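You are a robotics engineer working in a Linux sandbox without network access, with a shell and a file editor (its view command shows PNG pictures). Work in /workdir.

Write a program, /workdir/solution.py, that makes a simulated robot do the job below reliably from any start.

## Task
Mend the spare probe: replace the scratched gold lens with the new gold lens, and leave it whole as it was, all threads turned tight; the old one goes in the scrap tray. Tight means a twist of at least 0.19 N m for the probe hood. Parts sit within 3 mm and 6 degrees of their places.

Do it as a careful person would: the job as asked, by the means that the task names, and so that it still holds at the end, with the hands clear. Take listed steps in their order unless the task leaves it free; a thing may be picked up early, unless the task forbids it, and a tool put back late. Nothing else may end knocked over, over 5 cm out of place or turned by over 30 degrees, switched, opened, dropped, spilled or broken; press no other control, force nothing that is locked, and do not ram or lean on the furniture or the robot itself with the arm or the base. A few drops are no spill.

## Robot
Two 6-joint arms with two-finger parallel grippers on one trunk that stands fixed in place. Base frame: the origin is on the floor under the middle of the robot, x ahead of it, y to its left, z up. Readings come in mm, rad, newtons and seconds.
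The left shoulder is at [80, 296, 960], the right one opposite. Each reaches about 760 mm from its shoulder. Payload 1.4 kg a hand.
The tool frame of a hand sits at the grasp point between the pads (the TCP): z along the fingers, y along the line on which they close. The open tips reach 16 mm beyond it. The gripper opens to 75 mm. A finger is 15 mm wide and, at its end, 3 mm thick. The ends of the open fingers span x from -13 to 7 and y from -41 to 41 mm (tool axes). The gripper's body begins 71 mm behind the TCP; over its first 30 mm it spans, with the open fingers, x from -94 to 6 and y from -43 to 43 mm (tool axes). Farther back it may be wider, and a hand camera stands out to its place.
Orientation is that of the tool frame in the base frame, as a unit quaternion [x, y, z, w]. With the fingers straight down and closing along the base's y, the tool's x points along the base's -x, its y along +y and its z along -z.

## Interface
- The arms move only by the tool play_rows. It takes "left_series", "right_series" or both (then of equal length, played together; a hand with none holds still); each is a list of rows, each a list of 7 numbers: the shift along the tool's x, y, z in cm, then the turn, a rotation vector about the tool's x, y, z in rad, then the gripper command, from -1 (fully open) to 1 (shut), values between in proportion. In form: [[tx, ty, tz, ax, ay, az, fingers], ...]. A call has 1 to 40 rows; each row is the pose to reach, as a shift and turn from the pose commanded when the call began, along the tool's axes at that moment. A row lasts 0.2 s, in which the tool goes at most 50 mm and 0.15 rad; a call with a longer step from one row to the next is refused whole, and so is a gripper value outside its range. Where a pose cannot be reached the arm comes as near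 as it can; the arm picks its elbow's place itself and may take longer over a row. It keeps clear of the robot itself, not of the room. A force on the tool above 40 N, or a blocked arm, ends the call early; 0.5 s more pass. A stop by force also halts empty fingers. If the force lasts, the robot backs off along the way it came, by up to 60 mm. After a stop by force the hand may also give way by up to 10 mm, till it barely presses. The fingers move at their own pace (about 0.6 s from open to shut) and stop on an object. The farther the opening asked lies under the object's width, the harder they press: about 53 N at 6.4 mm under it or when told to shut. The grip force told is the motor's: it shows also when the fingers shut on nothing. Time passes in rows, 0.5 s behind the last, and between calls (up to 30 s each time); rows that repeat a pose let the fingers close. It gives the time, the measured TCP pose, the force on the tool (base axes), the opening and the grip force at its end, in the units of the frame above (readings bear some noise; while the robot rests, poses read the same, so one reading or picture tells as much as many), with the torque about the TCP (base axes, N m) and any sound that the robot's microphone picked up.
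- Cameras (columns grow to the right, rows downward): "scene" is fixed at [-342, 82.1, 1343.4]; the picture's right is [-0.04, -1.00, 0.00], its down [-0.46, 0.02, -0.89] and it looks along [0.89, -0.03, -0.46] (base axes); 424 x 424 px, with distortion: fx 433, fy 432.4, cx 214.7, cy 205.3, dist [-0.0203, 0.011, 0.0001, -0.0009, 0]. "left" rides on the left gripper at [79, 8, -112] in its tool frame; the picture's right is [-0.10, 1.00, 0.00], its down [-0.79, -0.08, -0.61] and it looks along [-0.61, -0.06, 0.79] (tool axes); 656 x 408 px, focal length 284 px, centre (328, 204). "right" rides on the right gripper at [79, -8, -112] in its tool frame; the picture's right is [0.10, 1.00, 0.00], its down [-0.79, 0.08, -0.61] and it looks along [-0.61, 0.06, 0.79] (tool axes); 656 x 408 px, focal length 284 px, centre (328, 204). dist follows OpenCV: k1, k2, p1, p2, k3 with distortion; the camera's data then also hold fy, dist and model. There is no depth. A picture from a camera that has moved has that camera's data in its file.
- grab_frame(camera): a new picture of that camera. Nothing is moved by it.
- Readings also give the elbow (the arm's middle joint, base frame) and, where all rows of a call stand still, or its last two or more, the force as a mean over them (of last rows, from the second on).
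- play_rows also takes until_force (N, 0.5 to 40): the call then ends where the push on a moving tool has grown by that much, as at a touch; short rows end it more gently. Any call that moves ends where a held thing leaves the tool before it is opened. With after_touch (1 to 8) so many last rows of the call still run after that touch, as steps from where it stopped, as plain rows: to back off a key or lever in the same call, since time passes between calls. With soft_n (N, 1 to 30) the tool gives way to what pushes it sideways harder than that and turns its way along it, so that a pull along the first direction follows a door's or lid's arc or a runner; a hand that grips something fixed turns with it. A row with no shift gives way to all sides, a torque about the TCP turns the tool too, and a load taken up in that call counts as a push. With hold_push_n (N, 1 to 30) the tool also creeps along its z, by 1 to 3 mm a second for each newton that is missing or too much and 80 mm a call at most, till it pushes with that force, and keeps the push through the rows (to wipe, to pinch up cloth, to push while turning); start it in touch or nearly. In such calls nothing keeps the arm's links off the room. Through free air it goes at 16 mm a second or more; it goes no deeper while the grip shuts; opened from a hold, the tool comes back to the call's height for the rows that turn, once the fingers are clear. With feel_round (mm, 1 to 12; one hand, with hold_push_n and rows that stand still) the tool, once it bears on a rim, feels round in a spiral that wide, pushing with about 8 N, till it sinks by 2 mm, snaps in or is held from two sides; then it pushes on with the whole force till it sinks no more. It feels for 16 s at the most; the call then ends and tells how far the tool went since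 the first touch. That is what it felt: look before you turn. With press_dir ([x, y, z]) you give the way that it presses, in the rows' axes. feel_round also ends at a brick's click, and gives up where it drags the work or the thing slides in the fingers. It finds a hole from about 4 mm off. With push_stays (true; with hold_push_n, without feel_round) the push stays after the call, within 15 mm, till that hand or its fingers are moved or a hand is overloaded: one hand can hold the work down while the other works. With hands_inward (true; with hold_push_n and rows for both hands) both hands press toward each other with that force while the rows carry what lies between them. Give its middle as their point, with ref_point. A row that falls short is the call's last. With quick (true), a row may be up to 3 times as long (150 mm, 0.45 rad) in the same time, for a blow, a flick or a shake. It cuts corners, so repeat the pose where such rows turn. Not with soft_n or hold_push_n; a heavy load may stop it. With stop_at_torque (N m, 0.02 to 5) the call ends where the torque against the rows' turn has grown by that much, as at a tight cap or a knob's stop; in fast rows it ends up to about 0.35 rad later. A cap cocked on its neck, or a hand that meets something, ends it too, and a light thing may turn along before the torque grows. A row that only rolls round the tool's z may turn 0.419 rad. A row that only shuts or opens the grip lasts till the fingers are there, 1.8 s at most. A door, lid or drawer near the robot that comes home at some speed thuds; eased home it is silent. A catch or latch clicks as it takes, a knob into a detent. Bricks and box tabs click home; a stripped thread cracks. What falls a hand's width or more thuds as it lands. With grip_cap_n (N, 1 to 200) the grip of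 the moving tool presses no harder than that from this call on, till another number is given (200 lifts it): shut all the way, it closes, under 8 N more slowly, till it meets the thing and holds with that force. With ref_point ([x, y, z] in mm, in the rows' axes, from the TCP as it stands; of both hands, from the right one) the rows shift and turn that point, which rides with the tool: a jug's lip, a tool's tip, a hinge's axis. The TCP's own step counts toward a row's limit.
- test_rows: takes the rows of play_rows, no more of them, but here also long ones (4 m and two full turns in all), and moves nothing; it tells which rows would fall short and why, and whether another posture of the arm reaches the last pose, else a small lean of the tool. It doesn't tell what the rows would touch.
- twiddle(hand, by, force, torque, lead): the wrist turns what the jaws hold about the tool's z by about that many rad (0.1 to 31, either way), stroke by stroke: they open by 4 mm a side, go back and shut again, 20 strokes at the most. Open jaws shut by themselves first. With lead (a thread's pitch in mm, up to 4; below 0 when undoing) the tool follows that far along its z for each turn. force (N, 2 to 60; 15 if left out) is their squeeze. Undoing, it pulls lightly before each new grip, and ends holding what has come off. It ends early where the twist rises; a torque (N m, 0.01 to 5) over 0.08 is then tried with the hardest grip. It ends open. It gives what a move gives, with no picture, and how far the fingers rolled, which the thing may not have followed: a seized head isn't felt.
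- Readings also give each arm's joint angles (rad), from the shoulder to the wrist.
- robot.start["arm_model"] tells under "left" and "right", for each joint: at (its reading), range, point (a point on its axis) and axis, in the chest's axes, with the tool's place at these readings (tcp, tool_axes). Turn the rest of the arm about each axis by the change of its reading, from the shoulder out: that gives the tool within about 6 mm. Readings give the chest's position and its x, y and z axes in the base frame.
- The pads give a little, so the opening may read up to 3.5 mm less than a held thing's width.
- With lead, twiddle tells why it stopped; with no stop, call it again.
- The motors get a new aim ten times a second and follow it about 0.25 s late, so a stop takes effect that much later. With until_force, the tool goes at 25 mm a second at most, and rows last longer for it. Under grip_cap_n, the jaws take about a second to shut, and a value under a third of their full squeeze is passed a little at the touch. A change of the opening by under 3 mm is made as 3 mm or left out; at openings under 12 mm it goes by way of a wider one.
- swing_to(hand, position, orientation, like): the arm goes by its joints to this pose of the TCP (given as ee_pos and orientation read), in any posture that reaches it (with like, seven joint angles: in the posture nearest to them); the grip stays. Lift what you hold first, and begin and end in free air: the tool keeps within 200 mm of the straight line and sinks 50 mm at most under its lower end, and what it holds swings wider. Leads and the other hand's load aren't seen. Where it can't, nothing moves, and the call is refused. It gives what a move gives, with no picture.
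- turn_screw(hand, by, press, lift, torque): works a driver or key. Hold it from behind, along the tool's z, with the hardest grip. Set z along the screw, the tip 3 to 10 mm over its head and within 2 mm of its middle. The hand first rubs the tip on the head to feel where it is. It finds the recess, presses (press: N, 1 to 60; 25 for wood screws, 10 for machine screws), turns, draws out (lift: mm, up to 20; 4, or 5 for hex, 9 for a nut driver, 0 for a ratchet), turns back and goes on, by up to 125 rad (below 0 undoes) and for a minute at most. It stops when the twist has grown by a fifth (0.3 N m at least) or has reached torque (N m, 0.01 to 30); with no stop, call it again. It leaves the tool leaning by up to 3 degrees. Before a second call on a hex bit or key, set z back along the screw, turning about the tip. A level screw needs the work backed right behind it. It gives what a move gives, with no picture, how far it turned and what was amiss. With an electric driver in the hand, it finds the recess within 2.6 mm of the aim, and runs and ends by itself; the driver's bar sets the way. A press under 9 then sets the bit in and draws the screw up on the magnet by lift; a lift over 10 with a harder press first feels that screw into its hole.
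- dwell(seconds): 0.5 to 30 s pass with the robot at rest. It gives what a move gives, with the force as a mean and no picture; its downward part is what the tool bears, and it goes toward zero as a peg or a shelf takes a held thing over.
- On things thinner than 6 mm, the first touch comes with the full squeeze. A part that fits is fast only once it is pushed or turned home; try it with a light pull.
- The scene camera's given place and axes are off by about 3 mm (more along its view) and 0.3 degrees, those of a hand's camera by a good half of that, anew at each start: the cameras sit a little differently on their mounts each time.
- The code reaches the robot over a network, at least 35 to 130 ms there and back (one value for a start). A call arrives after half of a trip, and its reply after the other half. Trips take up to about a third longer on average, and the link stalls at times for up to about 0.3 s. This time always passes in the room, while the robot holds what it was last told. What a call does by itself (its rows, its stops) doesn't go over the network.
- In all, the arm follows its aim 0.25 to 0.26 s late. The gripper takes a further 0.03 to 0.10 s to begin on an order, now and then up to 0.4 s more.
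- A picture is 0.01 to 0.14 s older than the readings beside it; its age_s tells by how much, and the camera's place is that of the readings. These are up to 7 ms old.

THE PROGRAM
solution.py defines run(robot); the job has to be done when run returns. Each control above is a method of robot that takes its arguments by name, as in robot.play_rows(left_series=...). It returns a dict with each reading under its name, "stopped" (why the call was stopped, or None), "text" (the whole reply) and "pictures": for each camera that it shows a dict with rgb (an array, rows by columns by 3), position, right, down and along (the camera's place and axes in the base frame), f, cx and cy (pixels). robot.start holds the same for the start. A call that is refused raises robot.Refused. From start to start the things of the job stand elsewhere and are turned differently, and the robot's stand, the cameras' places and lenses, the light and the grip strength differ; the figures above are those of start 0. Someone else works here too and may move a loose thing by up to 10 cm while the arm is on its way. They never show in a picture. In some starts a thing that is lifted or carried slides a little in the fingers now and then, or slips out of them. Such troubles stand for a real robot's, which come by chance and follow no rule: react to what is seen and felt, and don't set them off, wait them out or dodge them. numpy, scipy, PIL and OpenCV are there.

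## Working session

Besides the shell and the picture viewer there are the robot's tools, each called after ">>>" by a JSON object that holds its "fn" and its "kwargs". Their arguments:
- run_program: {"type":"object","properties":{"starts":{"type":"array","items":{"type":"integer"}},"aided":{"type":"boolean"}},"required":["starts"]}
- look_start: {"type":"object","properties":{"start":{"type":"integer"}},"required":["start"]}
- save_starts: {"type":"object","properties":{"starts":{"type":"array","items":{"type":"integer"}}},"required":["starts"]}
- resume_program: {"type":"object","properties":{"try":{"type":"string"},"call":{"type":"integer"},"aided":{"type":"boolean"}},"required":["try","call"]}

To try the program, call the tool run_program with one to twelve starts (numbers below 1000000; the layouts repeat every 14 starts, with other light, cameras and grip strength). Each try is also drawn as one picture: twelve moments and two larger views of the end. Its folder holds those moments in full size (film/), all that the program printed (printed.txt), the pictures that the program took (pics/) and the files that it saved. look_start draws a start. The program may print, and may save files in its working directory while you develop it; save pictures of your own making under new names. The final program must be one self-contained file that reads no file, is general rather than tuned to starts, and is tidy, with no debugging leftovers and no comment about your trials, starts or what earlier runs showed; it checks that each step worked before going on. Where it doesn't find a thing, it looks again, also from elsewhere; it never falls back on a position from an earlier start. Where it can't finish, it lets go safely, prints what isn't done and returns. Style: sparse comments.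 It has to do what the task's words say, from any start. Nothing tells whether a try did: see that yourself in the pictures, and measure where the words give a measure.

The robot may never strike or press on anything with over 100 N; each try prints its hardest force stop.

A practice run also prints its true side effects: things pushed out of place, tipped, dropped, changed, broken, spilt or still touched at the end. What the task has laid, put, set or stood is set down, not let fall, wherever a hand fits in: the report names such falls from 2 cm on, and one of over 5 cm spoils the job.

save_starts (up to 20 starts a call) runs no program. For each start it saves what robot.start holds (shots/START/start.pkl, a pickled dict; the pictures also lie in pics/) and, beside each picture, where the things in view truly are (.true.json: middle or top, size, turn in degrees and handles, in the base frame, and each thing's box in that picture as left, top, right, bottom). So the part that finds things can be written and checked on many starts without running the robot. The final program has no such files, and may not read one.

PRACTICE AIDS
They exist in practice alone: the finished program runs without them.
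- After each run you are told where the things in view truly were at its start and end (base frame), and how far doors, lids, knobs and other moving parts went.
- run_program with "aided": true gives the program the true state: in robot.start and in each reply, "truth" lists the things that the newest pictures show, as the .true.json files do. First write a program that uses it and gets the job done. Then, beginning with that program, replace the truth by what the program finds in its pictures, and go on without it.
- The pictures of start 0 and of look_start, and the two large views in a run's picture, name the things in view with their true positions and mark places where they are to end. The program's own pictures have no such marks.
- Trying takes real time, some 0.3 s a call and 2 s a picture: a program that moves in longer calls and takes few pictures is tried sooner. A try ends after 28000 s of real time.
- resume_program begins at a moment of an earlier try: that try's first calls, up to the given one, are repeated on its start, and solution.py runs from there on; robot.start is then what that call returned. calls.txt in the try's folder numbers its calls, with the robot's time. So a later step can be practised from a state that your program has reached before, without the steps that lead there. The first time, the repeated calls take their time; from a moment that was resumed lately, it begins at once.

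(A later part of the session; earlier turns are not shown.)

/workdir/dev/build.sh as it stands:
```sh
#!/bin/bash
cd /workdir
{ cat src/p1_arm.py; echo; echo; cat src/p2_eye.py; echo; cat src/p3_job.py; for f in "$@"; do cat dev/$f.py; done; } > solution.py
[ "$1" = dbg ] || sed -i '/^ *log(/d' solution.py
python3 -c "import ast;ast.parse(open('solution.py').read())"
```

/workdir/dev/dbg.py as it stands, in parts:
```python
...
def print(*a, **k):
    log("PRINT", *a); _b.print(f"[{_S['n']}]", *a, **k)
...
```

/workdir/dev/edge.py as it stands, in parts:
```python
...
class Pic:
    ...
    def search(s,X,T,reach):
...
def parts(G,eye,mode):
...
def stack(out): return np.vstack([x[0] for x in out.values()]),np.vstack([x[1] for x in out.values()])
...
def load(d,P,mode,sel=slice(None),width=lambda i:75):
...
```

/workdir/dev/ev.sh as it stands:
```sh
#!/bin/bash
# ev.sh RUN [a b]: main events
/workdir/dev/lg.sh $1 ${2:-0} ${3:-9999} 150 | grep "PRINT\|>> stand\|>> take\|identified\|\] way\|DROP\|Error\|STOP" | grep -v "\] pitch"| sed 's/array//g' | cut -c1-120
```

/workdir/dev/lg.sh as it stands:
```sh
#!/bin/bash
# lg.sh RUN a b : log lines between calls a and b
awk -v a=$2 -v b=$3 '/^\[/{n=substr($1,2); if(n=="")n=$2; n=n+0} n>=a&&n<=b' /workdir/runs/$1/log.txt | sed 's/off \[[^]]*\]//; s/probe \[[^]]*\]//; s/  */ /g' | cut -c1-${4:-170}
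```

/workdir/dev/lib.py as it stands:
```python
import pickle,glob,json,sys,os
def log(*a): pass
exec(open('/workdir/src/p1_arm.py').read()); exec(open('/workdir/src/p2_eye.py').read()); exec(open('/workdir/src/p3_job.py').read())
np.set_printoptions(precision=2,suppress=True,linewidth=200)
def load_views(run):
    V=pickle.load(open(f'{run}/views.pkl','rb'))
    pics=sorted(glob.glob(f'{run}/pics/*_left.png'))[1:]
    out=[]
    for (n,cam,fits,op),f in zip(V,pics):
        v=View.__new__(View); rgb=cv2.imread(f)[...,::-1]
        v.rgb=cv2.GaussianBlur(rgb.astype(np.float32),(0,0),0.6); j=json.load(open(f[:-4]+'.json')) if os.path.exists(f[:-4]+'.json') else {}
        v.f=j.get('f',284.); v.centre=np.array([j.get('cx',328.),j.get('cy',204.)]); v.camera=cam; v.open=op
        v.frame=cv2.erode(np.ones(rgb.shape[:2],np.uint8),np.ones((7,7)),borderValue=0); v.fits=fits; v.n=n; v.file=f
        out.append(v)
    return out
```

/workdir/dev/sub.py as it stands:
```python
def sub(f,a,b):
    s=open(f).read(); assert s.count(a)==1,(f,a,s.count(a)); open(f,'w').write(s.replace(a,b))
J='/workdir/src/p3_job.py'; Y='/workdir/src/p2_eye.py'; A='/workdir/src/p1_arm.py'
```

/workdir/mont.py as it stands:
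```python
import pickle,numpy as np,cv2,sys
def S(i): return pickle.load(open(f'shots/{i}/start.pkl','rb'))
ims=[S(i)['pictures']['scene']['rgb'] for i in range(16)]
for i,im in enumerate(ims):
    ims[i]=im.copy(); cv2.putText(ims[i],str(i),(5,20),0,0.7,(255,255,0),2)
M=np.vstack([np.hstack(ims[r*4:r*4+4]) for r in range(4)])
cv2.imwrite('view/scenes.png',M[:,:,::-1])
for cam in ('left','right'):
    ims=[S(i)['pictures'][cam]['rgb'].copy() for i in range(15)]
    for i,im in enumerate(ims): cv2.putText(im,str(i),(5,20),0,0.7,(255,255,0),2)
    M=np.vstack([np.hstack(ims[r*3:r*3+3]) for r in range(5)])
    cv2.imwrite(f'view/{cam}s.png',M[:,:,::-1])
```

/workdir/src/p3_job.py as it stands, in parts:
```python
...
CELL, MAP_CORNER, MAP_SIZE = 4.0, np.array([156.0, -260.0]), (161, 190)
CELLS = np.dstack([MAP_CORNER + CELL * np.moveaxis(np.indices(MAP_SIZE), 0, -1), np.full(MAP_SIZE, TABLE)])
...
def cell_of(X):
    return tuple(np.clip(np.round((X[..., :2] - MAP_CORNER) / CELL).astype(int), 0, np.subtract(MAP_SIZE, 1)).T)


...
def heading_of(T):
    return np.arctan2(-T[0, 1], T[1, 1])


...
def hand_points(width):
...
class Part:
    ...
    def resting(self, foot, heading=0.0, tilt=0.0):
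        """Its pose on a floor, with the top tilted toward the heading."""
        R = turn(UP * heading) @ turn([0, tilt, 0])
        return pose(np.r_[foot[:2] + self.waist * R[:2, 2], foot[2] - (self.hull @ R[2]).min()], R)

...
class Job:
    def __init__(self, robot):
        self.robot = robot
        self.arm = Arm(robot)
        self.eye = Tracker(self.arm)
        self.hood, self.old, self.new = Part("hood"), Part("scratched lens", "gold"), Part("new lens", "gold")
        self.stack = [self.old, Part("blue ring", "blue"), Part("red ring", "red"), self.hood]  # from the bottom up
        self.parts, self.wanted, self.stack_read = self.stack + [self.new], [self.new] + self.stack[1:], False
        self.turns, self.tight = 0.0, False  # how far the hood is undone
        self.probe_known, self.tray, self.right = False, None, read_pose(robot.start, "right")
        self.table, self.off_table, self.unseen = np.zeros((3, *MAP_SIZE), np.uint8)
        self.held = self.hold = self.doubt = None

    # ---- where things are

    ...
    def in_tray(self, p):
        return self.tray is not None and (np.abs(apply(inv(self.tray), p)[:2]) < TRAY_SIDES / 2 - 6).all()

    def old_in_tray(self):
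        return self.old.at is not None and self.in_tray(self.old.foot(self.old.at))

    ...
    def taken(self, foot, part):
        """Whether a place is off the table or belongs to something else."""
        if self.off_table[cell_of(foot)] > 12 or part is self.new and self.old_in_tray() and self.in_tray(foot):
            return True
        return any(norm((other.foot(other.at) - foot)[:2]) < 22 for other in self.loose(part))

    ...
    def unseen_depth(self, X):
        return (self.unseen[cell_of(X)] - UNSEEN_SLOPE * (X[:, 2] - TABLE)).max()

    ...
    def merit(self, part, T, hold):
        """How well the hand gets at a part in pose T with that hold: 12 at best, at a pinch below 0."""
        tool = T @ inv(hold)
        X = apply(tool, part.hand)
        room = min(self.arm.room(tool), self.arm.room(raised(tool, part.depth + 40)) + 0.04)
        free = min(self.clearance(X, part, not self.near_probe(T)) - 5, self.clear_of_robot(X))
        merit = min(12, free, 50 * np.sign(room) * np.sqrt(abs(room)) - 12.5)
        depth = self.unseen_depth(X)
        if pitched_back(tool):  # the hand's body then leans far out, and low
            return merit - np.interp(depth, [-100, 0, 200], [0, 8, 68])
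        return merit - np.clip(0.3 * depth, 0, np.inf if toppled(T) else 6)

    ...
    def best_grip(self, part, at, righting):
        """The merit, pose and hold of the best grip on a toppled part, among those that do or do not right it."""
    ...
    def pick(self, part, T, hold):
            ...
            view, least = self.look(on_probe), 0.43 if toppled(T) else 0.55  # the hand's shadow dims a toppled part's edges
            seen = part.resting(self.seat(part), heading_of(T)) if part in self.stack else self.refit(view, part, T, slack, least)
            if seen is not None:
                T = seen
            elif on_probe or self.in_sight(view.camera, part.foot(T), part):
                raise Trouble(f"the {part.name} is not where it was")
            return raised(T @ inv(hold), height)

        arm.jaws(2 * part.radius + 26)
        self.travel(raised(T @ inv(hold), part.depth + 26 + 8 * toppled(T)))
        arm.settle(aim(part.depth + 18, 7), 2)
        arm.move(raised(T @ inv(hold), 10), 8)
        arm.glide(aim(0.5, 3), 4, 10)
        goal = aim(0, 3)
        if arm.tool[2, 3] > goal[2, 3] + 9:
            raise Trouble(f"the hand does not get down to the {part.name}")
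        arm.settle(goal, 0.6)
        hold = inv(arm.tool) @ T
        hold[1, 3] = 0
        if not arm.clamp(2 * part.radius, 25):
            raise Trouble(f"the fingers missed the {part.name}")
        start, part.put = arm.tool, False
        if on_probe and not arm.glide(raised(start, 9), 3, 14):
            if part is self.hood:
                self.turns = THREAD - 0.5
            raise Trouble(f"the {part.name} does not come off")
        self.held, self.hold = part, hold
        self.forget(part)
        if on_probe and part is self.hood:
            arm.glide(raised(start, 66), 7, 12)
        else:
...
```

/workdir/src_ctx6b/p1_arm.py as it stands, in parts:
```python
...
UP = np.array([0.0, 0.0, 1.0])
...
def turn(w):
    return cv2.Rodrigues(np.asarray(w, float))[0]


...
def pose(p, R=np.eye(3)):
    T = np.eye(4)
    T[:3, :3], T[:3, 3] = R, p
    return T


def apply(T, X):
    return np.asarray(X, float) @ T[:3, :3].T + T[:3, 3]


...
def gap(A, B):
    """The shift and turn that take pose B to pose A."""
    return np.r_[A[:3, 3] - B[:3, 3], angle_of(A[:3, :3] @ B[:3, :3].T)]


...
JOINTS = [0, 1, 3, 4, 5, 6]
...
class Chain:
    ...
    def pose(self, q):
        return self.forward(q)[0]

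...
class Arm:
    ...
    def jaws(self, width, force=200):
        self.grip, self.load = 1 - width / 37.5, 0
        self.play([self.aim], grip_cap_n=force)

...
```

```bash
cd /workdir; python3 - <<'E'
exec(open('dev/sub.py').read())
sub(J,'''        self.held = self.hold = self.doubt = None
''','''        self.held = self.hold = self.doubt = None
        self.missed = []  # the tool's poses for the grips that have just failed
''')
sub(J,'''        if self.off_table[cell_of(foot)] > 12 or part is self.new and self.old_in_tray() and self.in_tray(foot):
            return True
''','''        off = self.off_table[cell_of(foot)] + norm((CELLS[cell_of(foot)] - foot)[:2])
        if off > 14 or part is self.new and self.old_in_tray() and self.in_tray(foot):
            return True
''')
sub(J,'''        depth = self.unseen_depth(X)
        if pitched_back''','''        merit -= 3 * sum(norm(gap(tool, other) * np.repeat([1, 100], 3)) < 20 for other in self.missed)
        depth = self.unseen_depth(X)
        if pitched_back''')
sub(J,'''        arm.jaws(2 * part.radius + 26)
''','''        self.missed.append(T @ inv(hold))
        arm.jaws(2 * part.radius + 26)
''')
sub(J,'''        start, part.put = arm.tool, False
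''','''        start, part.put, self.missed = arm.tool, False, []
''')
E
cat > /tmp/t.py <<'E'
exec(open('/workdir/dev/lib.py').read())
s=pickle.load(open('/workdir/shots/4/start.pkl','rb'))
class R: start=s
j=Job(R()); j.eye.x=j.eye.x.copy(); j.eye.x[:3]=[481,189,-0.785]; j.probe_known=True
j.stack=j.stack[:2]; j.table[:]=1; j.unseen=np.full(MAP_SIZE,-100.)
j.hood.at=j.hood.resting(np.array([388,117,740.])); j.tray=pose([623,119,740],turn(UP*-0.785))
red=j.parts[2]; red.at=red.resting(np.array([523.8,219,740.]),0,np.pi)
for k in range(6):
    out=[]
    for r in (True,False):
        m,T,h=j.best_grip(red,red.at,r)
        if T is not None: out.append((m,T@inv(h))); print(k,r,round(m,1),round(np.degrees(heading_of(T@inv(h)))),(T@inv(h))[:3,2])
    j.missed.append(max(out,key=first)[1])
E
python3 /tmp/t.py; grep "look 33\|look 31" runs/039_start242/log.txt
```

```text
0 True -4.1 90 [ 0.   -0.62 -0.79]
0 False -1.4 70 [-0.07 -0.2  -0.98]
1 True -4.1 90 [ 0.   -0.62 -0.79]
1 False -1.7 50 [-0.13 -0.16 -0.98]
2 True -4.1 90 [ 0.   -0.62 -0.79]
2 False -2.1 -110 [-0.16 -0.44 -0.88]
3 True -4.1 90 [ 0.   -0.62 -0.79]
3 False -3.1 90 [ 0.   -0.21 -0.98]
4 True -4.1 90 [ 0.   -0.62 -0.79]
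4 False -4.4 70 [-0.07 -0.2  -0.98]
5 True -4.3 -110 [-0.23 -0.63 -0.74]
5 False -4.4 70 [-0.07 -0.2  -0.98]
[ 242  485.5] look 31 ['0.91'] probe [481.9 189.3] off [ -1.   -3.2  -1.6 -24.3 -32.2  16.7]
[ 253  506.9] look 33 [] probe [481.9 189.3] off [ -2.6  -2.8  -0.8 -24.1 -31.5  15.9]
```

```bash
cd /workdir; python3 dev/mont.py runs/039_start242/v0246.jpg runs/039_start242/v0259.jpg -c 2 -s 0.6 -g 1
```

```text
(no output)
```

View /workdir/view/m.png

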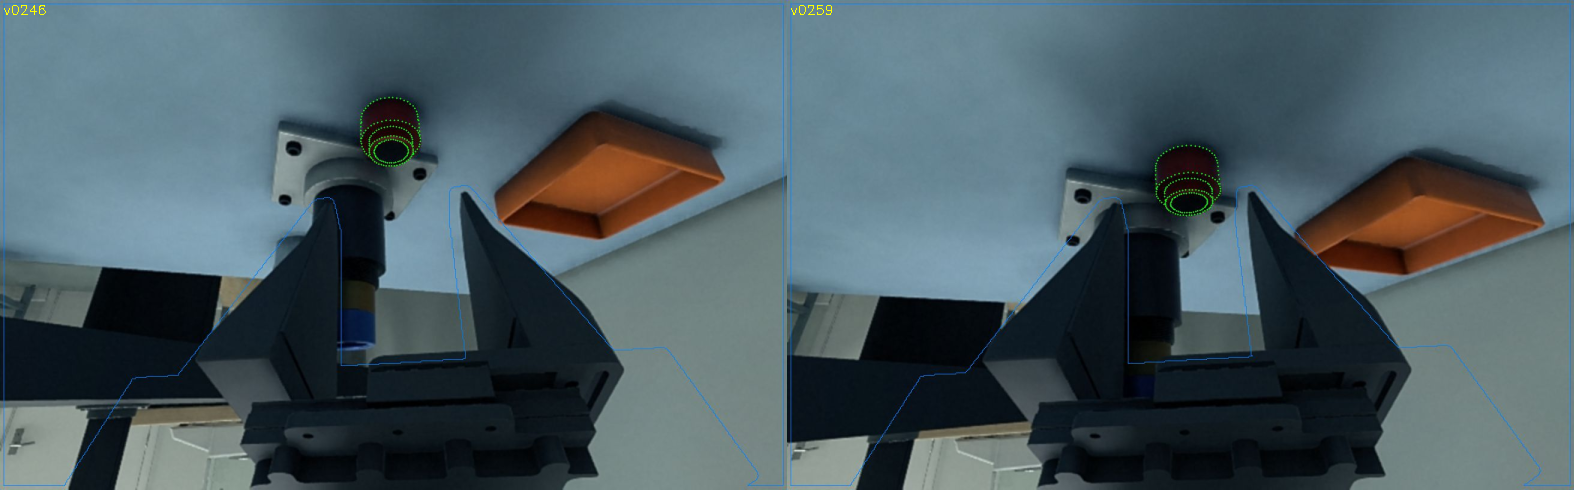

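```bash
cd /workdir; dev/build.sh dbg drop
```

```text
(no output)
```

>>> {"fn": "run_program", "kwargs": {"starts": [242,247,248,250,251,252], "aided": true}}

```text
start 242: the program ran to its end; ended at 902 s after 499 calls; force stops 0; side effects: none; picture: runs/040_start242/film.png
truly, at the start (base frame, mm): gold lens middle [531.0, 37.0, 750.0], turned 145.0 degrees; red stop ring middle [477.0, 194.0, 849.0], turned -45.0 degrees; probe hood middle [477.0, 194.0, 837.0], turned -45.0 degrees; scrap tray top [619.0, 124.0, 743.0], turned -45.0 degrees; optical flat case middle [237.0, 421.0, 749.0], turned -47.0 degrees; leaflet middle [631.0, 454.0, 873.0], turned -45.0 degrees; scrap tray middle [619.0, 124.0, 752.0], turned -45.0 degrees
truly, at the end (base frame, mm): gold lens middle [531.0, 37.0, 750.0], turned 145.0 degrees; blue lens middle [535.0, 295.0, 750.0], turned -95.0 degrees; red stop ring middle [394.0, 285.0, 750.0], turned -94.0 degrees; probe hood middle [374.0, 135.0, 772.0], turned -157.0 degrees; scratched gold lens middle [619.0, 125.0, 754.0], turned -94.0 degrees; scrap tray top [619.0, 124.0, 743.0], turned -45.0 degrees; leaflet middle [631.0, 454.0, 873.0], turned -45.0 degrees; scrap tray middle [619.0, 124.0, 752.0], turned -45.0 degrees
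truly, parts that move: brown mailer right inner wall turns from 90 (shut) to 0 (open) degrees: 0 at the start, 0 to 0 on the way, 0 at the end; brown mailer right lid wing turns from 90 (shut) to 0 (open) degrees: 0 at the start, 0 to 0 on the way, 0 at the end; brown mailer right back ear turns from 90 (shut) to 0 (open) degrees: 0 at the start, 0 to 0 on the way, 0 at the end; brown mailer right wall top turns from 90 (shut) to 0 (open) degrees: 0 at the start, 0 to 0 on the way, 0 at the end; brown mailer right outer wall turns from 90 (shut) to 0 (open) degrees: -0 at the start, -0 to -0 on the way, -0 at the end
[140] Mishap: DEV drop.
[212] Mishap: DEV drop.
[374] Mishap: DEV drop.

start 247: the program ran to its end; ended at 924 s after 526 calls; force stops 0; side effects: none; picture: runs/040_start247/film.png
truly, at the start (base frame, mm): gold lens middle [434.0, 3.0, 750.0], turned -13.0 degrees; red stop ring middle [442.0, 159.0, 849.0], turned -45.0 degrees; probe hood middle [442.0, 159.0, 837.0], turned -45.0 degrees; scrap tray top [547.0, 127.0, 743.0], turned 57.0 degrees; leaflet middle [605.0, 387.0, 873.0], turned -50.0 degrees; scrap tray middle [547.0, 127.0, 752.0], turned 57.0 degrees; brown mailer right outer wall middle [48.0, 461.0, 741.0], turned to -0.0 degrees (shut 90.0, open 0.0); brown mailer right back ear middle [99.0, 525.0, 741.0], turned to 0.0 degrees (shut 90.0, open 0.0)
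truly, at the end (base frame, mm): gold lens middle [434.0, 3.0, 750.0], turned -13.0 degrees; probe hood middle [362.0, 79.0, 772.0], turned 162.0 degrees; scratched gold lens middle [548.0, 129.0, 754.0], turned -59.0 degrees; scrap tray top [547.0, 127.0, 743.0], turned 57.0 degrees; leaflet middle [605.0, 387.0, 873.0], turned -50.0 degrees; scrap tray middle [547.0, 127.0, 752.0], turned 57.0 degrees; brown mailer right back ear middle [99.0, 525.0, 741.0], turned to 0.0 degrees (shut 90.0, open 0.0); brown mailer right outer wall middle [48.0, 461.0, 741.0], turned to -0.0 degrees (shut 90.0, open 0.0)
truly, parts that move: brown mailer right outer wall turns from 90 (shut) to 0 (open) degrees: -0 at the start, -0 to -0 on the way, -0 at the end; brown mailer right back ear turns from 90 (shut) to 0 (open) degrees: 0 at the start, 0 to 0 on the way, 0 at the end; brown mailer right lid wing turns from 90 (shut) to 0 (open) degrees: 0 at the start, 0 to 0 on the way, 0 at the end; brown mailer right inner wall turns from 90 (shut) to 0 (open) degrees: 0 at the start, 0 to 0 on the way, 0 at the end; brown mailer back wall turns from 90 (shut) to 0 (open) degrees: -0 at the start, -0 to -0 on the way, -0 at the end; brown mailer lid turns from 90 (shut) to 0 (open) degrees: -0 at the start, -0 to -0 on the way, -0 at the end; brown mailer tuck flap turns from 90 (shut) to 0 (open) degrees: -0 at the start, -0 to -0 on the way, -0 at the end
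[123] Mishap: it slipped out of the fingers.
[164] Mishap: DEV drop.
[273] Mishap: DEV drop.
[390] Mishap: DEV drop.

start 248: the program ran to its end; ended at 851 s after 413 calls; force stops 0; side effects: pr stop on the floor; picture: runs/040_start248/film.png
truly, at the start (base frame, mm): gold lens middle [383.0, 70.0, 750.0], turned -92.0 degrees; red stop ring middle [477.0, 124.0, 849.0], turned -45.0 degrees; probe hood middle [477.0, 124.0, 837.0], turned -45.0 degrees; scrap tray top [569.0, 61.0, 743.0], turned -113.0 degrees; optical flat case middle [237.0, 350.0, 749.0], turned -47.0 degrees; scrap tray middle [569.0, 61.0, 752.0], turned -113.0 degrees; leaflet middle [632.0, 331.0, 873.0], turned -56.0 degrees
truly, at the end (base frame, mm): gold lens middle [394.0, -2.0, 750.0], turned -77.0 degrees; blue lens middle [478.0, 123.0, 834.0], turned -44.0 degrees; probe hood middle [386.0, 201.0, 772.0], turned 67.0 degrees; scratched gold lens middle [477.0, 124.0, 819.0], turned -44.0 degrees; scrap tray top [569.0, 61.0, 743.0], turned -113.0 degrees; optical flat case middle [237.0, 350.0, 749.0], turned -47.0 degrees; leaflet middle [632.0, 331.0, 873.0], turned -56.0 degrees; scrap tray middle [569.0, 61.0, 752.0], turned -113.0 degrees
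truly, parts that move: brown mailer right inner wall turns from 90 (shut) to 0 (open) degrees: 0 at the start, 0 to 0 on the way, 0 at the end; brown mailer right wall top turns from 90 (shut) to 0 (open) degrees: 0 at the start, 0 to 0 on the way, 0 at the end; brown mailer right outer wall turns from 90 (shut) to 0 (open) degrees: -0 at the start, -0 to -0 on the way, -0 at the end; brown mailer right back ear turns from 90 (shut) to 0 (open) degrees: 0 at the start, 0 to 0 on the way, 0 at the end; brown mailer right lid wing turns from 90 (shut) to 0 (open) degrees: 0 at the start, 0 to 0 on the way, 0 at the end; brown mailer back wall turns from 90 (shut) to 0 (open) degrees: -0 at the start, -0 to -0 on the way, -0 at the end; brown mailer lid turns from 90 (shut) to 0 (open) degrees: -0 at the start, -0 to -0 on the way, -0 at the end; brown mailer tuck flap turns from 90 (shut) to 0 (open) degrees: -0 at the start, -0 to -0 on the way, -0 at the end
[123] Mishap: DEV drop.
[172] Mishap: it slipped out of the fingers.
[269] Mishap: DEV drop.
[294] Mishap: the red ring was not found.
[314] Mishap: the red ring is not where it was.
[334] Mishap: the red ring is not where it was.
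[359] Mishap: the red ring was not found.
[384] Mishap: the red ring was not found.
[409] Mishap: the red ring was not found.
[409] Stopped: the same step keeps failing. Not done: the scratched lens is not in the tray; the red ring is not on the probe; the hood is not on the probe; the new lens is not on the probe; the hood is not checked as tight.

start 250: the program ran to its end; ended at 594 s after 292 calls; force stops 0; side effects: none; picture: runs/040_start250/film.png
truly, at the start (base frame, mm): gold lens middle [471.0, 49.0, 750.0], turned -157.0 degrees; red stop ring middle [407.0, 124.0, 849.0], turned -45.0 degrees; probe hood middle [407.0, 124.0, 837.0], turned -45.0 degrees; scrap tray top [316.0, 54.0, 743.0], turned 8.0 degrees; optical flat case middle [166.0, 350.0, 749.0], turned -47.0 degrees; scrap tray middle [316.0, 54.0, 752.0], turned 8.0 degrees; leaflet middle [620.0, 294.0, 873.0], turned -52.0 degrees
truly, at the end (base frame, mm): gold lens middle [471.0, 49.0, 750.0], turned -157.0 degrees; blue lens middle [406.0, 124.0, 834.0], turned -45.0 degrees; red stop ring middle [406.0, 124.0, 849.0], turned -44.0 degrees; probe hood middle [501.0, 233.0, 772.0], turned 99.0 degrees; scratched gold lens middle [406.0, 124.0, 819.0], turned -45.0 degrees; scrap tray top [316.0, 54.0, 743.0], turned 8.0 degrees; leaflet middle [620.0, 294.0, 873.0], turned -52.0 degrees; optical flat case middle [166.0, 350.0, 749.0], turned -47.0 degrees; scrap tray middle [316.0, 54.0, 752.0], turned 8.0 degrees
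truly, parts that move: brown mailer right lid wing turns from 90 (shut) to 0 (open) degrees: 0 at the start, 0 to 0 on the way, 0 at the end; brown mailer tuck flap turns from 90 (shut) to 0 (open) degrees: -0 at the start, -0 to -0 on the way, -0 at the end; brown mailer lid turns from 90 (shut) to 0 (open) degrees: -0 at the start, -0 to -0 on the way, -0 at the end; brown mailer back wall turns from 90 (shut) to 0 (open) degrees: -0 at the start, -0 to -0 on the way, -0 at the end; brown mailer left back ear turns from 90 (shut) to 0 (open) degrees: 0 at the start, 0 to 0 on the way, 0 at the end; brown mailer left lid wing turns from 90 (shut) to 0 (open) degrees: 0 at the start, 0 to 0 on the way, 0 at the end; brown mailer left outer wall turns from 90 (shut) to 0 (open) degrees: -0 at the start, -0 to -0 on the way, -0 at the end
[125] Mishap: DEV drop.
[198] Mishap: the hood was not found.
[238] Mishap: the hood was not found.
[288] Mishap: the hood was not found.
[288] Stopped: the same step keeps failing. Not done: the scratched lens is not in the tray; the hood is not on the probe; the new lens is not on the probe; the hood is not checked as tight.

start 251: the program ran to its end; ended at 883 s after 492 calls; force stops 0; side effects: none; picture: runs/040_start251/film.png
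truly, at the start (base frame, mm): gold lens middle [468.0, 166.0, 750.0], turned -168.0 degrees; probe hood middle [513.0, 88.0, 837.0], turned -45.0 degrees; scrap tray top [634.0, -21.0, 743.0], turned -91.0 degrees; sphere case middle [202.0, 244.0, 752.0], turned -47.0 degrees; optical flat case middle [272.0, 315.0, 749.0], turned -47.0 degrees; leaflet middle [612.0, 332.0, 873.0], turned -57.0 degrees; brown mailer right lid wing middle [221.0, 521.0, 741.0], turned to 0.0 degrees (shut 90.0, open 0.0)
truly, at the end (base frame, mm): gold lens middle [468.0, 166.0, 750.0], turned -168.0 degrees; blue lens middle [513.0, 88.0, 834.0], turned -35.0 degrees; red stop ring middle [514.0, 87.0, 854.0], turned -19.0 degrees; probe hood middle [373.0, 139.0, 772.0], turned 41.0 degrees; scratched gold lens middle [513.0, 88.0, 819.0], turned -44.0 degrees; scrap tray top [634.0, -21.0, 743.0], turned -91.0 degrees; scrap tray middle [634.0, -21.0, 752.0], turned -91.0 degrees; leaflet middle [612.0, 332.0, 873.0], turned -57.0 degrees; optical flat case middle [272.0, 315.0, 749.0], turned -47.0 degrees; sphere case middle [202.0, 244.0, 752.0], turned -47.0 degrees
truly, parts that move: brown mailer right lid wing turns from 90 (shut) to 0 (open) degrees: 0 at the start, 0 to 0 on the way, 0 at the end; brown mailer right inner wall turns from 90 (shut) to 0 (open) degrees: 0 at the start, 0 to 0 on the way, 0 at the end; brown mailer right wall top turns from 90 (shut) to 0 (open) degrees: 0 at the start, 0 to 0 on the way, 0 at the end; brown mailer right outer wall turns from 90 (shut) to 0 (open) degrees: -0 at the start, -0 to -0 on the way, -0 at the end; brown mailer right back ear turns from 90 (shut) to 0 (open) degrees: 0 at the start, 0 to 0 on the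 way, 0 at the end; brown mailer back wall turns from 90 (shut) to 0 (open) degrees: -0 at the start, -0 to -0 on the way, -0 at the end
[145] Mishap: DEV drop.
[230] Mishap: DEV drop.
[480] Mishap: the red ring does not sit in its place.
[482] Mishap: a place is out of the arm's reach.
[484] Mishap: a place is out of the arm's reach.
[486] Mishap: a place is out of the arm's reach.
[486] Stopped: the same step keeps failing. Not done: the scratched lens is not in the tray; the hood is not on the probe; the new lens is not on the probe; the hood is not checked as tight.
[488] Mishap: a place is out of the arm's reach.
[490] Mishap: a place is out of the arm's reach.
[492] Mishap: a place is out of the arm's reach.

start 252: the program ran to its end; ended at 750 s after 375 calls; force stops 0; side effects: none; picture: runs/040_start252/film.png
truly, at the start (base frame, mm): gold lens middle [500.0, -53.0, 750.0], turned 78.0 degrees; red stop ring middle [442.0, 159.0, 849.0], turned -45.0 degrees; probe hood middle [442.0, 159.0, 837.0], turned -45.0 degrees; scrap tray top [450.0, 34.0, 743.0], turned -38.0 degrees; leaflet middle [553.0, 325.0, 873.0], turned -47.0 degrees; optical flat case middle [202.0, 385.0, 749.0], turned -47.0 degrees; scrap tray middle [450.0, 34.0, 752.0], turned -38.0 degrees
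truly, at the end (base frame, mm): gold lens middle [500.0, -53.0, 750.0], turned 78.0 degrees; blue lens middle [355.0, 98.0, 750.0], turned -163.0 degrees; red stop ring middle [336.0, 150.0, 750.0], turned -119.0 degrees; probe hood middle [350.0, 244.0, 772.0], turned 175.0 degrees; scratched gold lens middle [453.0, 36.0, 754.0], turned 21.0 degrees; scrap tray top [450.0, 34.0, 743.0], turned -38.0 degrees; leaflet middle [553.0, 325.0, 873.0], turned -47.0 degrees; optical flat case middle [202.0, 385.0, 749.0], turned -47.0 degrees; scrap tray middle [450.0, 34.0, 752.0], turned -38.0 degrees
truly, parts that move: brown mailer right inner wall turns from 90 (shut) to 0 (open) degrees: 0 at the start, 0 to 0 on the way, 0 at the end; brown mailer right lid wing turns from 90 (shut) to 0 (open) degrees: 0 at the start, 0 to 0 on the way, 0 at the end
[135] Mishap: DEV drop.
[167] Mishap: it slipped out of the fingers.
[281] Mishap: DEV drop.
[322] Mishap: DEV drop.
```

```bash
cd /workdir; dev/ev.sh 040_start251 225 500; dev/lg.sh 040_start251 440 492 210 | grep -v "cands"; python3 - <<'E'
import pickle,numpy as np
np.set_printoptions(precision=2,suppress=True,linewidth=200)
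P=pickle.load(open('runs/040_start251/plays.pkl','rb'))
for p in P:
    if 474<=p['n']<=486: print(p['n'],p['who'][:3],p['tool'].round(),'q',p['q'])
E
```

```text
[ 228 472.7] DROP red ring [419.2 18.2 740. ]
[ 230 475.8] PRINT Mishap: DEV drop.
[ 243 496.8] identified red ring [449.2 69.5 740. ] (([448.6, 69. , 739.7]), ([ 0., 0., -1.]))
[ 243 496.8] >> stand_up red ring
[ 243 496.8] way True 6.89 6.69 [288. 196. 740.] -138.0
[ 283 573.6] >> stand_up red ring
[ 283 573.6] way True 12.0 6.69 [324. 52. 740.] -48.0
[ 308 615.8] STOP play_rows None | t: 615.8 left_ee_pos: [295.7, 162.6, 805.3] left_orientation: [-0.31, 0.883, 0.182, 0
[ 309 616.9] STOP play_rows None | t: 616.9 left_ee_pos: [297.3, 156.0, 805.7] left_orientation: [-0.29, 0.892, 0.183, 0
[ 311 618.1] STOP play_rows None | t: 618.1 left_ee_pos: [298.6, 149.6, 806.0] left_orientation: [-0.273, 0.899, 0.184, 
[ 312 619.0] STOP play_rows None | t: 619.0 left_ee_pos: [298.2, 149.6, 805.8] left_orientation: [-0.27, 0.901, 0.184, 0
[ 313 619.8] STOP play_rows None | t: 619.8 left_ee_pos: [298.3, 149.5, 805.8] left_orientation: [-0.27, 0.901, 0.184, 0
[ 314 620.6] STOP play_rows None | t: 620.6 left_ee_pos: [298.3, 149.4, 805.8] left_orientation: [-0.27, 0.901, 0.184, 0
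[ 315 621.4] STOP play_rows None | t: 621.4 left_ee_pos: [298.3, 149.3, 805.8] left_orientation: [-0.27, 0.901, 0.184, 0
[ 316 622.3] STOP play_rows None | t: 622.3 left_ee_pos: [298.4, 149.2, 805.8] left_orientation: [-0.27, 0.901, 0.184, 0
[ 317 623.1] STOP play_rows None | t: 623.1 left_ee_pos: [298.4, 149.1, 805.8] left_orientation: [-0.27, 0.901, 0.184, 0
[ 318 623.9] STOP play_rows None | t: 623.9 left_ee_pos: [298.4, 149.0, 805.9] left_orientation: [-0.27, 0.901, 0.183, 0
[ 319 624.7] STOP play_rows None | t: 624.7 left_ee_pos: [298.4, 148.9, 805.9] left_orientation: [-0.27, 0.901, 0.183, 0
[ 320 625.6] STOP play_rows None | t: 625.6 left_ee_pos: [298.5, 148.8, 805.9] left_orientation: [-0.27, 0.901, 0.183, 0
[ 321 626.4] STOP play_rows None | t: 626.4 left_ee_pos: [298.5, 148.7, 805.9] left_orientation: [-0.27, 0.901, 0.183, 0
[ 322 627.2] STOP play_rows None | t: 627.2 left_ee_pos: [298.5, 148.6, 805.9] left_orientation: [-0.27, 0.901, 0.183, 0
[ 323 628.0] STOP play_rows None | t: 628.0 left_ee_pos: [298.6, 148.5, 805.9] left_orientation: [-0.27, 0.901, 0.183, 0
[ 480 871.0] PRINT Mishap: the red ring does not sit in its place.
[ 482 873.4] PRINT Mishap: a place is out of the arm's reach.
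[ 484 875.4] PRINT Mishap: a place is out of the arm's reach.
[ 486 877.3] PRINT Mishap: a place is out of the arm's reach.
[ 486 877.3] PRINT Stopped: the same step keeps failing. Not done: the scratched lens is not in the tray; the hood is no
[ 488 879.2] PRINT Mishap: a place is out of the arm's reach.
[ 490 881.0] PRINT Mishap: a place is out of the arm's reach.
[ 491 881.9] STOP play_rows None | t: 881.9 left_ee_pos: [530.5, 46.5, 956.0] left_orientation: [0.786, 0.439, 0.422, -0
[ 492 882.7] PRINT Mishap: a place is out of the arm's reach.
[ 448 822.5] look 54 ['0.87', '0.87', '0.92'] held [ 2.3 -2.4 137. ] lean [-0.7 0.8] hold [ 2.6 -0.1 10.1] -51.8 
 T red stop ring: [516.0, 86.0, 867.0] z[856.0, 878.0] tilt 2 yaw -24.0 
 T blue lens: [513.0, 89.0, 834.0] z[824.0, 845.0] tilt 0 yaw -38.0 
 T scratched gold lens: [513.0, 89.0, 819.0] z[809.0, 830.0] tilt 0 yaw -44.0
[ 448 822.5] line_up [ 2.3 -3.5 9.4] [-0.8 -0.7 1.2]
[ 458 837.4] look 55 ['0.85', '0.86', '0.94'] held [ 1.4 -1.2 128.7] lean [-0.2 0.1] hold [ 2.7 -0.2 10. ] -51.9 
 T red stop ring: [515.0, 88.0, 857.0] z[846.0, 869.0] tilt 3 yaw -24.0
[ 458 837.4] line_up [ 1.5 -2.4 1. ] [-0.1 -0.2 0.9]
[ 476 867.0] lowered [ 0.1 -1.1 2.7]
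[ 476 867.0] >> release
[ 480 871.0] look 56 ['0.64'] 
 T red stop ring: [514.0, 87.0, 854.0] z[836.0, 871.0] tilt 25 yaw -19.0 
 T blue lens: [513.0, 88.0, 834.0] z[824.0, 845.0] tilt 0 yaw -35.0 
 T scratched gold lens: [513.0, 88.0, 819.0] z[809.0, 830.0] tilt 0 yaw -44.0
[ 480 871.0] check_probe red ring 0 0.43 [ 1.7 -0.2 2.4] [-1.6 0.1] 0.67
[ 480 871.0] check_probe red ring 6.0 0.42 [ 1.5 -0.9 -0.5] [-1.2 0.3] 0.66
[ 480 871.0] PRINT Mishap: the red ring does not sit in its place.
[ 480 871.0] >> let_go
[ 482 873.4] PRINT Mishap: a place is out of the arm's reach.
[ 482 873.4] >> let_go
[ 484 875.4] PRINT Mishap: a place is out of the arm's reach.
[ 484 875.4] >> let_go
[ 486 877.3] PRINT Mishap: a place is out of the arm's reach.
[ 486 877.3] PRINT Stopped: the same step keeps failing. Not done: the scratched lens is not in the tray; the hood is not on the probe; the new lens is not on the probe; the hood is not checked as tight.
[ 486 877.3] >> let_go
[ 488 879.2] PRINT Mishap: a place is out of the arm's reach.
[ 488 879.2] >> let_go
[ 490 881.0] PRINT Mishap: a place is out of the arm's reach.
[ 490 881.0] >> let_go
[ 491 881.9] STOP play_rows None | t: 881.9 left_ee_pos: [530.5, 46.5, 956.0] left_orientation: [0.786, 0.439, 0.422, -0.105] left_ft_force: [0.8, -0.2, 0.2] left_ft_torque: [-0.03, 0.01, 0.05] left_gripper_wid
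[ 492 882.7] PRINT Mishap: a place is out of the arm's reach.
[ 492 882.7] end cpu 38.05
474 ['creep', 'glide', 'lower'] [505.  76. 864.] q [ 0.79  1.24  0.73  1.4   2.47 -1.35]
475 ['creep', 'glide', 'lower'] [504.  74. 865.] q [ 0.79  1.23  0.76  1.37  2.48 -1.36]
476 ['creep', 'glide', 'lower'] [504.  76. 866.] q [ 0.79  1.23  0.75  1.38  2.47 -1.35]
477 ['relax', 'release', 'g'] [507.  70. 874.] q [ 0.79  1.23  0.71  1.39  2.47 -1.35]
478 ['jaws', 'release', 'g'] [508.  70. 876.] q [ 0.79  1.23  0.7   1.39  2.47 -1.35]
479 ['follow', 'move', 'back_off'] [513.  64. 912.] q [ 0.79  1.23  0.56  1.5   2.47 -1.35]
481 ['relax', 'let_go', 'g'] [517.  62. 917.] q [ 0.79  1.23  0.52  1.5   2.47 -1.35]
482 ['jaws', 'let_go', 'g'] [517.  61. 919.] q [ 0.79  1.23  0.51  1.51  2.47 -1.35]
483 ['relax', 'let_go', 'g'] [522.  56. 932.] q [ 0.79  1.24  0.44  1.52  2.47 -1.35]
484 ['jaws', 'let_go', 'g'] [522.  57. 929.] q [ 0.79  1.24  0.45  1.51  2.47 -1.35]
485 ['relax', 'let_go', 'g'] [524.  54. 937.] q [ 0.79  1.24  0.41  1.52  2.47 -1.35]
486 ['jaws', 'let_go', 'g'] [524.  54. 937.] q [ 0.79  1.24  0.41  1.52  2.47 -1.35]
```

```bash
cd /workdir; dev/lg.sh 040_start250 122 200 170 | grep -v "check_probe" | head -70; dev/lg.sh 040_start248 265 275 170
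```

```text
[ 123 287.3] DROP hood [501.9 148.2 740. ]
[ 125 290.4] PRINT Mishap: DEV drop.
[ 125 290.4] >> let_go
[ 128 294.8] >> locate hood [499.1 154.9 852.5]
[ 129 294.8] look 14 ['0.79'] 
 T probe hood: [501.0, 233.0, 772.0] z[740.0, 805.0] tilt 180 yaw 99.0
[ 129 294.8] cands hood [556.3 213.5 740. ] [517.8 258. 740. ]
[ 134 305.3] look 15 ['0.88'] 
[ 134 305.3] cands hood
[ 136 309.5] look 16 ['0.00'] 
[ 136 309.5] cands hood
[ 136 309.5] identified hood [556.3 213.5 740. ] None
[ 139 314.5] look 17 ['0.76'] 
[ 139 314.5] cands hood
[ 141 317.6] look 18 ['0.00'] 
[ 141 317.6] cands hood
[ 143 322.9] look 19 ['0.92'] 
[ 143 322.9] cands hood [593.3 -82.2 740. ]
[ 143 322.9] identified hood [517.8 258. 740. ] None
[ 146 327.5] look 20 ['0.93'] 
[ 146 327.5] cands hood [640.3 101. 740. ]
[ 149 334.7] look 21 ['0.00'] 
[ 149 334.7] cands hood
[ 149 334.7] identified hood [640.3 101. 740. ] None
[ 151 340.6] look 22 ['0.92'] 
[ 151 340.6] cands hood
[ 153 343.9] look 23 ['0.93'] 
[ 153 343.9] cands hood
[ 155 347.5] look 24 ['0.00'] 
[ 155 347.5] cands hood
[ 157 352.2] look 25 ['0.92'] 
[ 157 352.2] cands hood [143.8 87.7 740. ]
[ 159 356.1] STOP play_rows None | t: 356.1 left_ee_pos: [163.4, 79.7, 884.4] left_orientation: [0.553, 0.832, -0.022, 0.042] left_ft_force: [1.0, 1.1, 1.8] left_ft_torqu
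[ 160 356.1] look 26 ['0.94'] 
[ 160 356.1] cands hood
[ 161 357.5] STOP play_rows None | t: 357.5 left_ee_pos: [159.5, 82.4, 875.6] left_orientation: [0.515, 0.856, -0.023, 0.041] left_ft_force: [1.8, -2.7, -0.9] left_ft_tor
[ 162 357.5] look 27 ['0.94'] 
[ 162 357.5] cands hood
[ 163 358.9] STOP play_rows None | t: 358.9 left_ee_pos: [158.4, 84.4, 875.8] left_orientation: [0.567, 0.821, -0.03, 0.054] left_ft_force: [1.6, -3.2, 0.0] left_ft_torqu
[ 164 358.9] look 28 ['0.94'] 
[ 164 358.9] cands hood
[ 164 358.9] identified hood [143.8 87.7 740. ] None
[ 166 362.9] look 29 ['0.93'] 
[ 166 362.9] cands hood
[ 168 366.8] look 30 ['0.93'] 
[ 168 366.8] cands hood [429.1 382.4 740. ] [179.5 334.6 740. ]
[ 171 373.1] look 31 ['0.00'] 
[ 171 373.1] cands hood
[ 173 377.1] look 32 ['0.00'] 
[ 173 377.1] cands hood
[ 175 383.9] look 33 ['0.83'] 
[ 175 383.9] cands hood [537.7 204.1 740. ]
[ 175 383.9] identified hood [429.1 382.4 740. ] None
[ 177 389.3] STOP play_rows None | t: 389.3 left_ee_pos: [201.5, 338.7, 926.9] left_orientation: [-0.052, 0.997, -0.023, 0.057] left_ft_force: [1.4, 1.1, 1.7] left_ft_tor
[ 178 389.3] look 34 ['0.87'] 
[ 178 389.3] cands hood
[ 179 390.3] STOP play_rows None | t: 390.3 left_ee_pos: [200.8, 338.4, 926.8] left_orientation: [-0.055, 0.997, -0.023, 0.056] left_ft_force: [2.3, 1.3, 1.3] left_ft_tor
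[ 180 390.3] look 35 ['0.89'] 
[ 180 390.3] cands hood
[ 181 391.3] STOP play_rows None | t: 391.3 left_ee_pos: [200.7, 338.4, 926.7] left_orientation: [-0.055, 0.997, -0.023, 0.056] left_ft_force: [1.8, 1.7, 1.2] left_ft_tor
[ 182 391.3] look 36 ['0.91'] 
[ 182 391.3] cands hood
[ 182 391.3] identified hood [179.5 334.6 740. ] None
[ 184 395.7] look 37 ['0.87'] 
[ 184 395.7] cands hood [179.7 340. 740. ]
[ 186 400.4] STOP play_rows None | t: 400.4 left_ee_pos: [177.2, 321.9, 937.6] left_orientation: [-0.241, 0.97, -0.008, 0.022] left_ft_force: [2.7, -1.2, 2.1] left_ft_tor
[ 187 400.4] look 38 ['0.90'] 
[ 187 400.4] cands hood [453.6 431.7 740. ]
[ 188 401.4] STOP play_rows None | t: 401.4 left_ee_pos: [177.1, 322.1, 937.5] left_orientation: [-0.24, 0.971, -0.008, 0.022] left_ft_force: [2.4, -0.4, 1.5] left_ft_tor
[ 189 401.4] look 39 ['0.91'] 
[ 267 577.5] DROP red ring [406.3 -15.1 740. ]
[ 269 580.6] PRINT Mishap: DEV drop.
[ 269 580.6] >> let_go
[ 272 585.3] >> locate red ring [407.7 -11. 822.6]
[ 273 585.3] look 45 ['0.84'] 
 T red stop ring: [157.0, -206.0, 15.0] z[-6.0, 36.0] tilt 90 yaw 25.0 
 T gold lens: [394.0, -2.0, 750.0] z[740.0, 761.0] tilt 0 yaw -77.0
[ 273 585.3] check_probe red ring 0 0.0 [0. 0. 0.] [0. 0.] 0.0
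[ 273 585.3] check_probe red ring 6.0 0.0 [0. 0. 0.] [0. 0.] 0.0
[ 273 585.3] cands red ring
```

```bash
cd /workdir; grep -h "meet the robot" runs/0[34]*/log.txt | python3 -c "
import sys,re,numpy as np
exec(open('/workdir/dev/lib.py').read())
seen=[]
for l in sys.stdin:
    g=lambda k: np.array(eval(re.search(k+r': (\[.*?\])',l).group(1)))
    p=g('left_ee_pos')
    if any(norm(p-s)<12 for s in seen): continue
    seen.append(p)
    T=pose(p,Rotation.from_quat(g('left_orientation')).as_matrix()); X=apply(T,hand_points(40))
    print(p.round(), 'z',T[:3,2],'head',round(np.degrees(heading_of(T))),'minx',X[X[:,0].argmin()].round(),'wrist',apply(T,[-44,0,-240]).round(),'q',g('left_joint angles')[JOINTS])
"; dev/lg.sh 040_start251 300 345 150 | grep -v STOP
```

```text
[156.  72. 884.] z [ 0.01 -0.09 -1.  ] head -64 minx [  91.  170. 1010.] wrist [ 172.   55. 1127.] q [1.15 0.06 2.14 0.85 1.54 0.04]
[224. 266. 842.] z [ 0.04  0.02 -1.  ] head 15 minx [108. 270. 972.] wrist [ 256.  273. 1083.] q [ 0.13 -0.13  2.52  0.71  1.59  0.38]
[180. 126. 843.] z [ 0.03 -0.07 -1.  ] head -51 minx [ 96. 206. 970.] wrist [ 200.  110. 1086.] q [0.94 0.02 2.37 0.68 1.56 0.05]
[209. 353. 894.] z [ 0.06  0.07 -1.  ] head 1 minx [  95.  376. 1024.] wrist [ 238.  336. 1136.] q [-0.22 -0.3   2.42  0.95  1.63 -0.21]
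[192. 328. 938.] z [ 0.13  0.01 -0.99] head 22 minx [  66.  317. 1058.] wrist [ 202.  341. 1182.] q [-0.27 -0.49  2.34  1.16  1.55  0.12]
[228. 347. 861.] z [ 0.05  0.03 -1.  ] head 28 minx [113. 323. 990.] wrist [ 255.  360. 1103.] q [-0.3  -0.15  2.44  0.79  1.59  0.19]
[199. 361. 857.] z [-0.4  -0.33 -0.85] head 40 minx [153. 365. 995.] wrist [ 325.  464. 1039.] q [-0.54  0.39  2.13  1.17  1.5   0.14]
[201. 373. 857.] z [-0.05 -0.08 -1.  ] head 33 minx [101. 355. 998.] wrist [ 249.  416. 1092.] q [-0.54 -0.05  2.41  0.86  1.53  0.04]
[215. 337. 897.] z [ 0.08 -0.05 -1.  ] head 37 minx [ 100.  308. 1025.] wrist [ 232.  376. 1137.] q [-0.39 -0.28  2.4   0.97  1.49  0.26]
[188. 360. 879.] z [ 0.02  0.08 -1.  ] head 57 minx [  99.  281. 1007.] wrist [ 208.  378. 1122.] q [-0.51 -0.35  2.51  0.93  1.63  0.47]
[230. 338. 841.] z [ 0.09  0.05 -0.99] head 33 minx [112. 303. 964.] wrist [ 245.  349. 1085.] q [-0.27 -0.16  2.54  0.66  1.6   0.3 ]
[241. 350. 840.] z [ 0.12  0.04 -0.99] head 14 minx [116. 351. 961.] wrist [ 256.  350. 1083.] q [-0.25 -0.11  2.5   0.62  1.59 -0.  ]
[160.  82. 876.] z [ 0.05 -0.08 -1.  ] head -62 minx [  88.  177. 1000.] wrist [ 169.   63. 1119.] q [1.14 0.04 2.2  0.81 1.58 0.05]
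[202. 339. 927.] z [ 0.12 -0.04 -0.99] head 6 minx [  79.  367. 1047.] wrist [ 217.  353. 1170.] q [-0.29 -0.41  2.34  1.1   1.5  -0.18]
[177. 322. 938.] z [ 0.05 -0.   -1.  ] head 28 minx [  62.  303. 1067.] wrist [ 205.  344. 1179.] q [-0.28 -0.47  2.35  1.23  1.55  0.2 ]
[201. 307. 909.] z [ 0.07 -0.09 -0.99] head 34 minx [  85.  287. 1038.] wrist [ 219.  353. 1147.] q [-0.28 -0.38  2.42  1.05  1.46  0.33]
[160. 341. 929.] z [ 0.04  0.11 -0.99] head 45 minx [  56.  277. 1053.] wrist [ 181.  345. 1172.] q [-0.41 -0.57  2.42  1.21  1.66  0.37]
[296. 163. 805.] z [ 0.42  0.51 -0.75] head 42 minx [151.  73. 844.] wrist [ 223.   60. 1014.] q [0.81 0.34 2.25 0.66 2.28 1.52]
[299. 150. 806.] z [ 0.42  0.49 -0.77] head 37 minx [150.  70. 851.] wrist [ 229.   49. 1017.] q [0.82 0.37 2.19 0.68 2.26 1.45]
[ 305 611.1] look 42 ['0.89', '0.89'] held [-214. 95.5 46.5] lean [-33.3 -46.7] hold [ 3.2 -0. 8.6] -48.3 
 T red stop ring: [306.0, 191.0, 785.0] z[767.0, 803.0] tilt 90 yaw 145.0
[ 305 611.1] >> set_down [324. 52. 740.] False
[ 310 616.9] look 43 ['0.93', '0.93'] held [-212.6 74.4 56.6] lean [-42.4 -38.4] hold [ 3.2 -0. 8.6] -48.3 
 T red stop ring: [309.0, 169.0, 795.0] z[779.0, 811.0] tilt 88 yaw 133.0
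[ 310 616.9] tray 0.5 (array([628.4, -31.3]), 87)
[ 323 628.0] lowered [-26.9 98. 34.2]
[ 323 628.0] >> insert
[ 329 642.6] look 44 ['0.83', '0.84', '0.95'] held [ -1.7 -6.5 147.3] lean [0.8 0.1] hold [ 3.1 -0. 8.5] -48.3 
 T red stop ring: [511.0, 83.0, 872.0] z[861.0, 883.0] tilt 1 yaw -26.0
[ 329 642.6] line_up [-1.7 -6.5 19.6] [-0.1 0.8 -0.6]
[ 340 659.0] look 45 ['0.71', '0.82', '0.89'] held [ 2.4 -1.2 126. ] lean [-0.3 0.2] hold [ 2. -0.2 10.9] -48.5 
 T red stop ring: [515.0, 87.0, 855.0] z[845.0, 866.0] tilt 0 yaw -24.0 
 T blue lens: [513.0, 89.0, 834.0] z[824.0, 845.0] tilt 0 yaw -45.0 
 T scratched gold lens: [513.0, 89.0, 819.0] z[809.0, 830.0] tilt 0 yaw -45.0
[ 340 659.0] line_up [ 2.6 -1.3 -1.8] [-0.2 -0.3 1. ]
```

```bash
cd /workdir; python3 dev/mont.py runs/040_start250/v0129.jpg runs/040_start250/v0139.jpg runs/040_start250/v0143.jpg runs/040_start250/v0146.jpg -c 2 -s 0.55 -g 1
```

```text
(no output)
```

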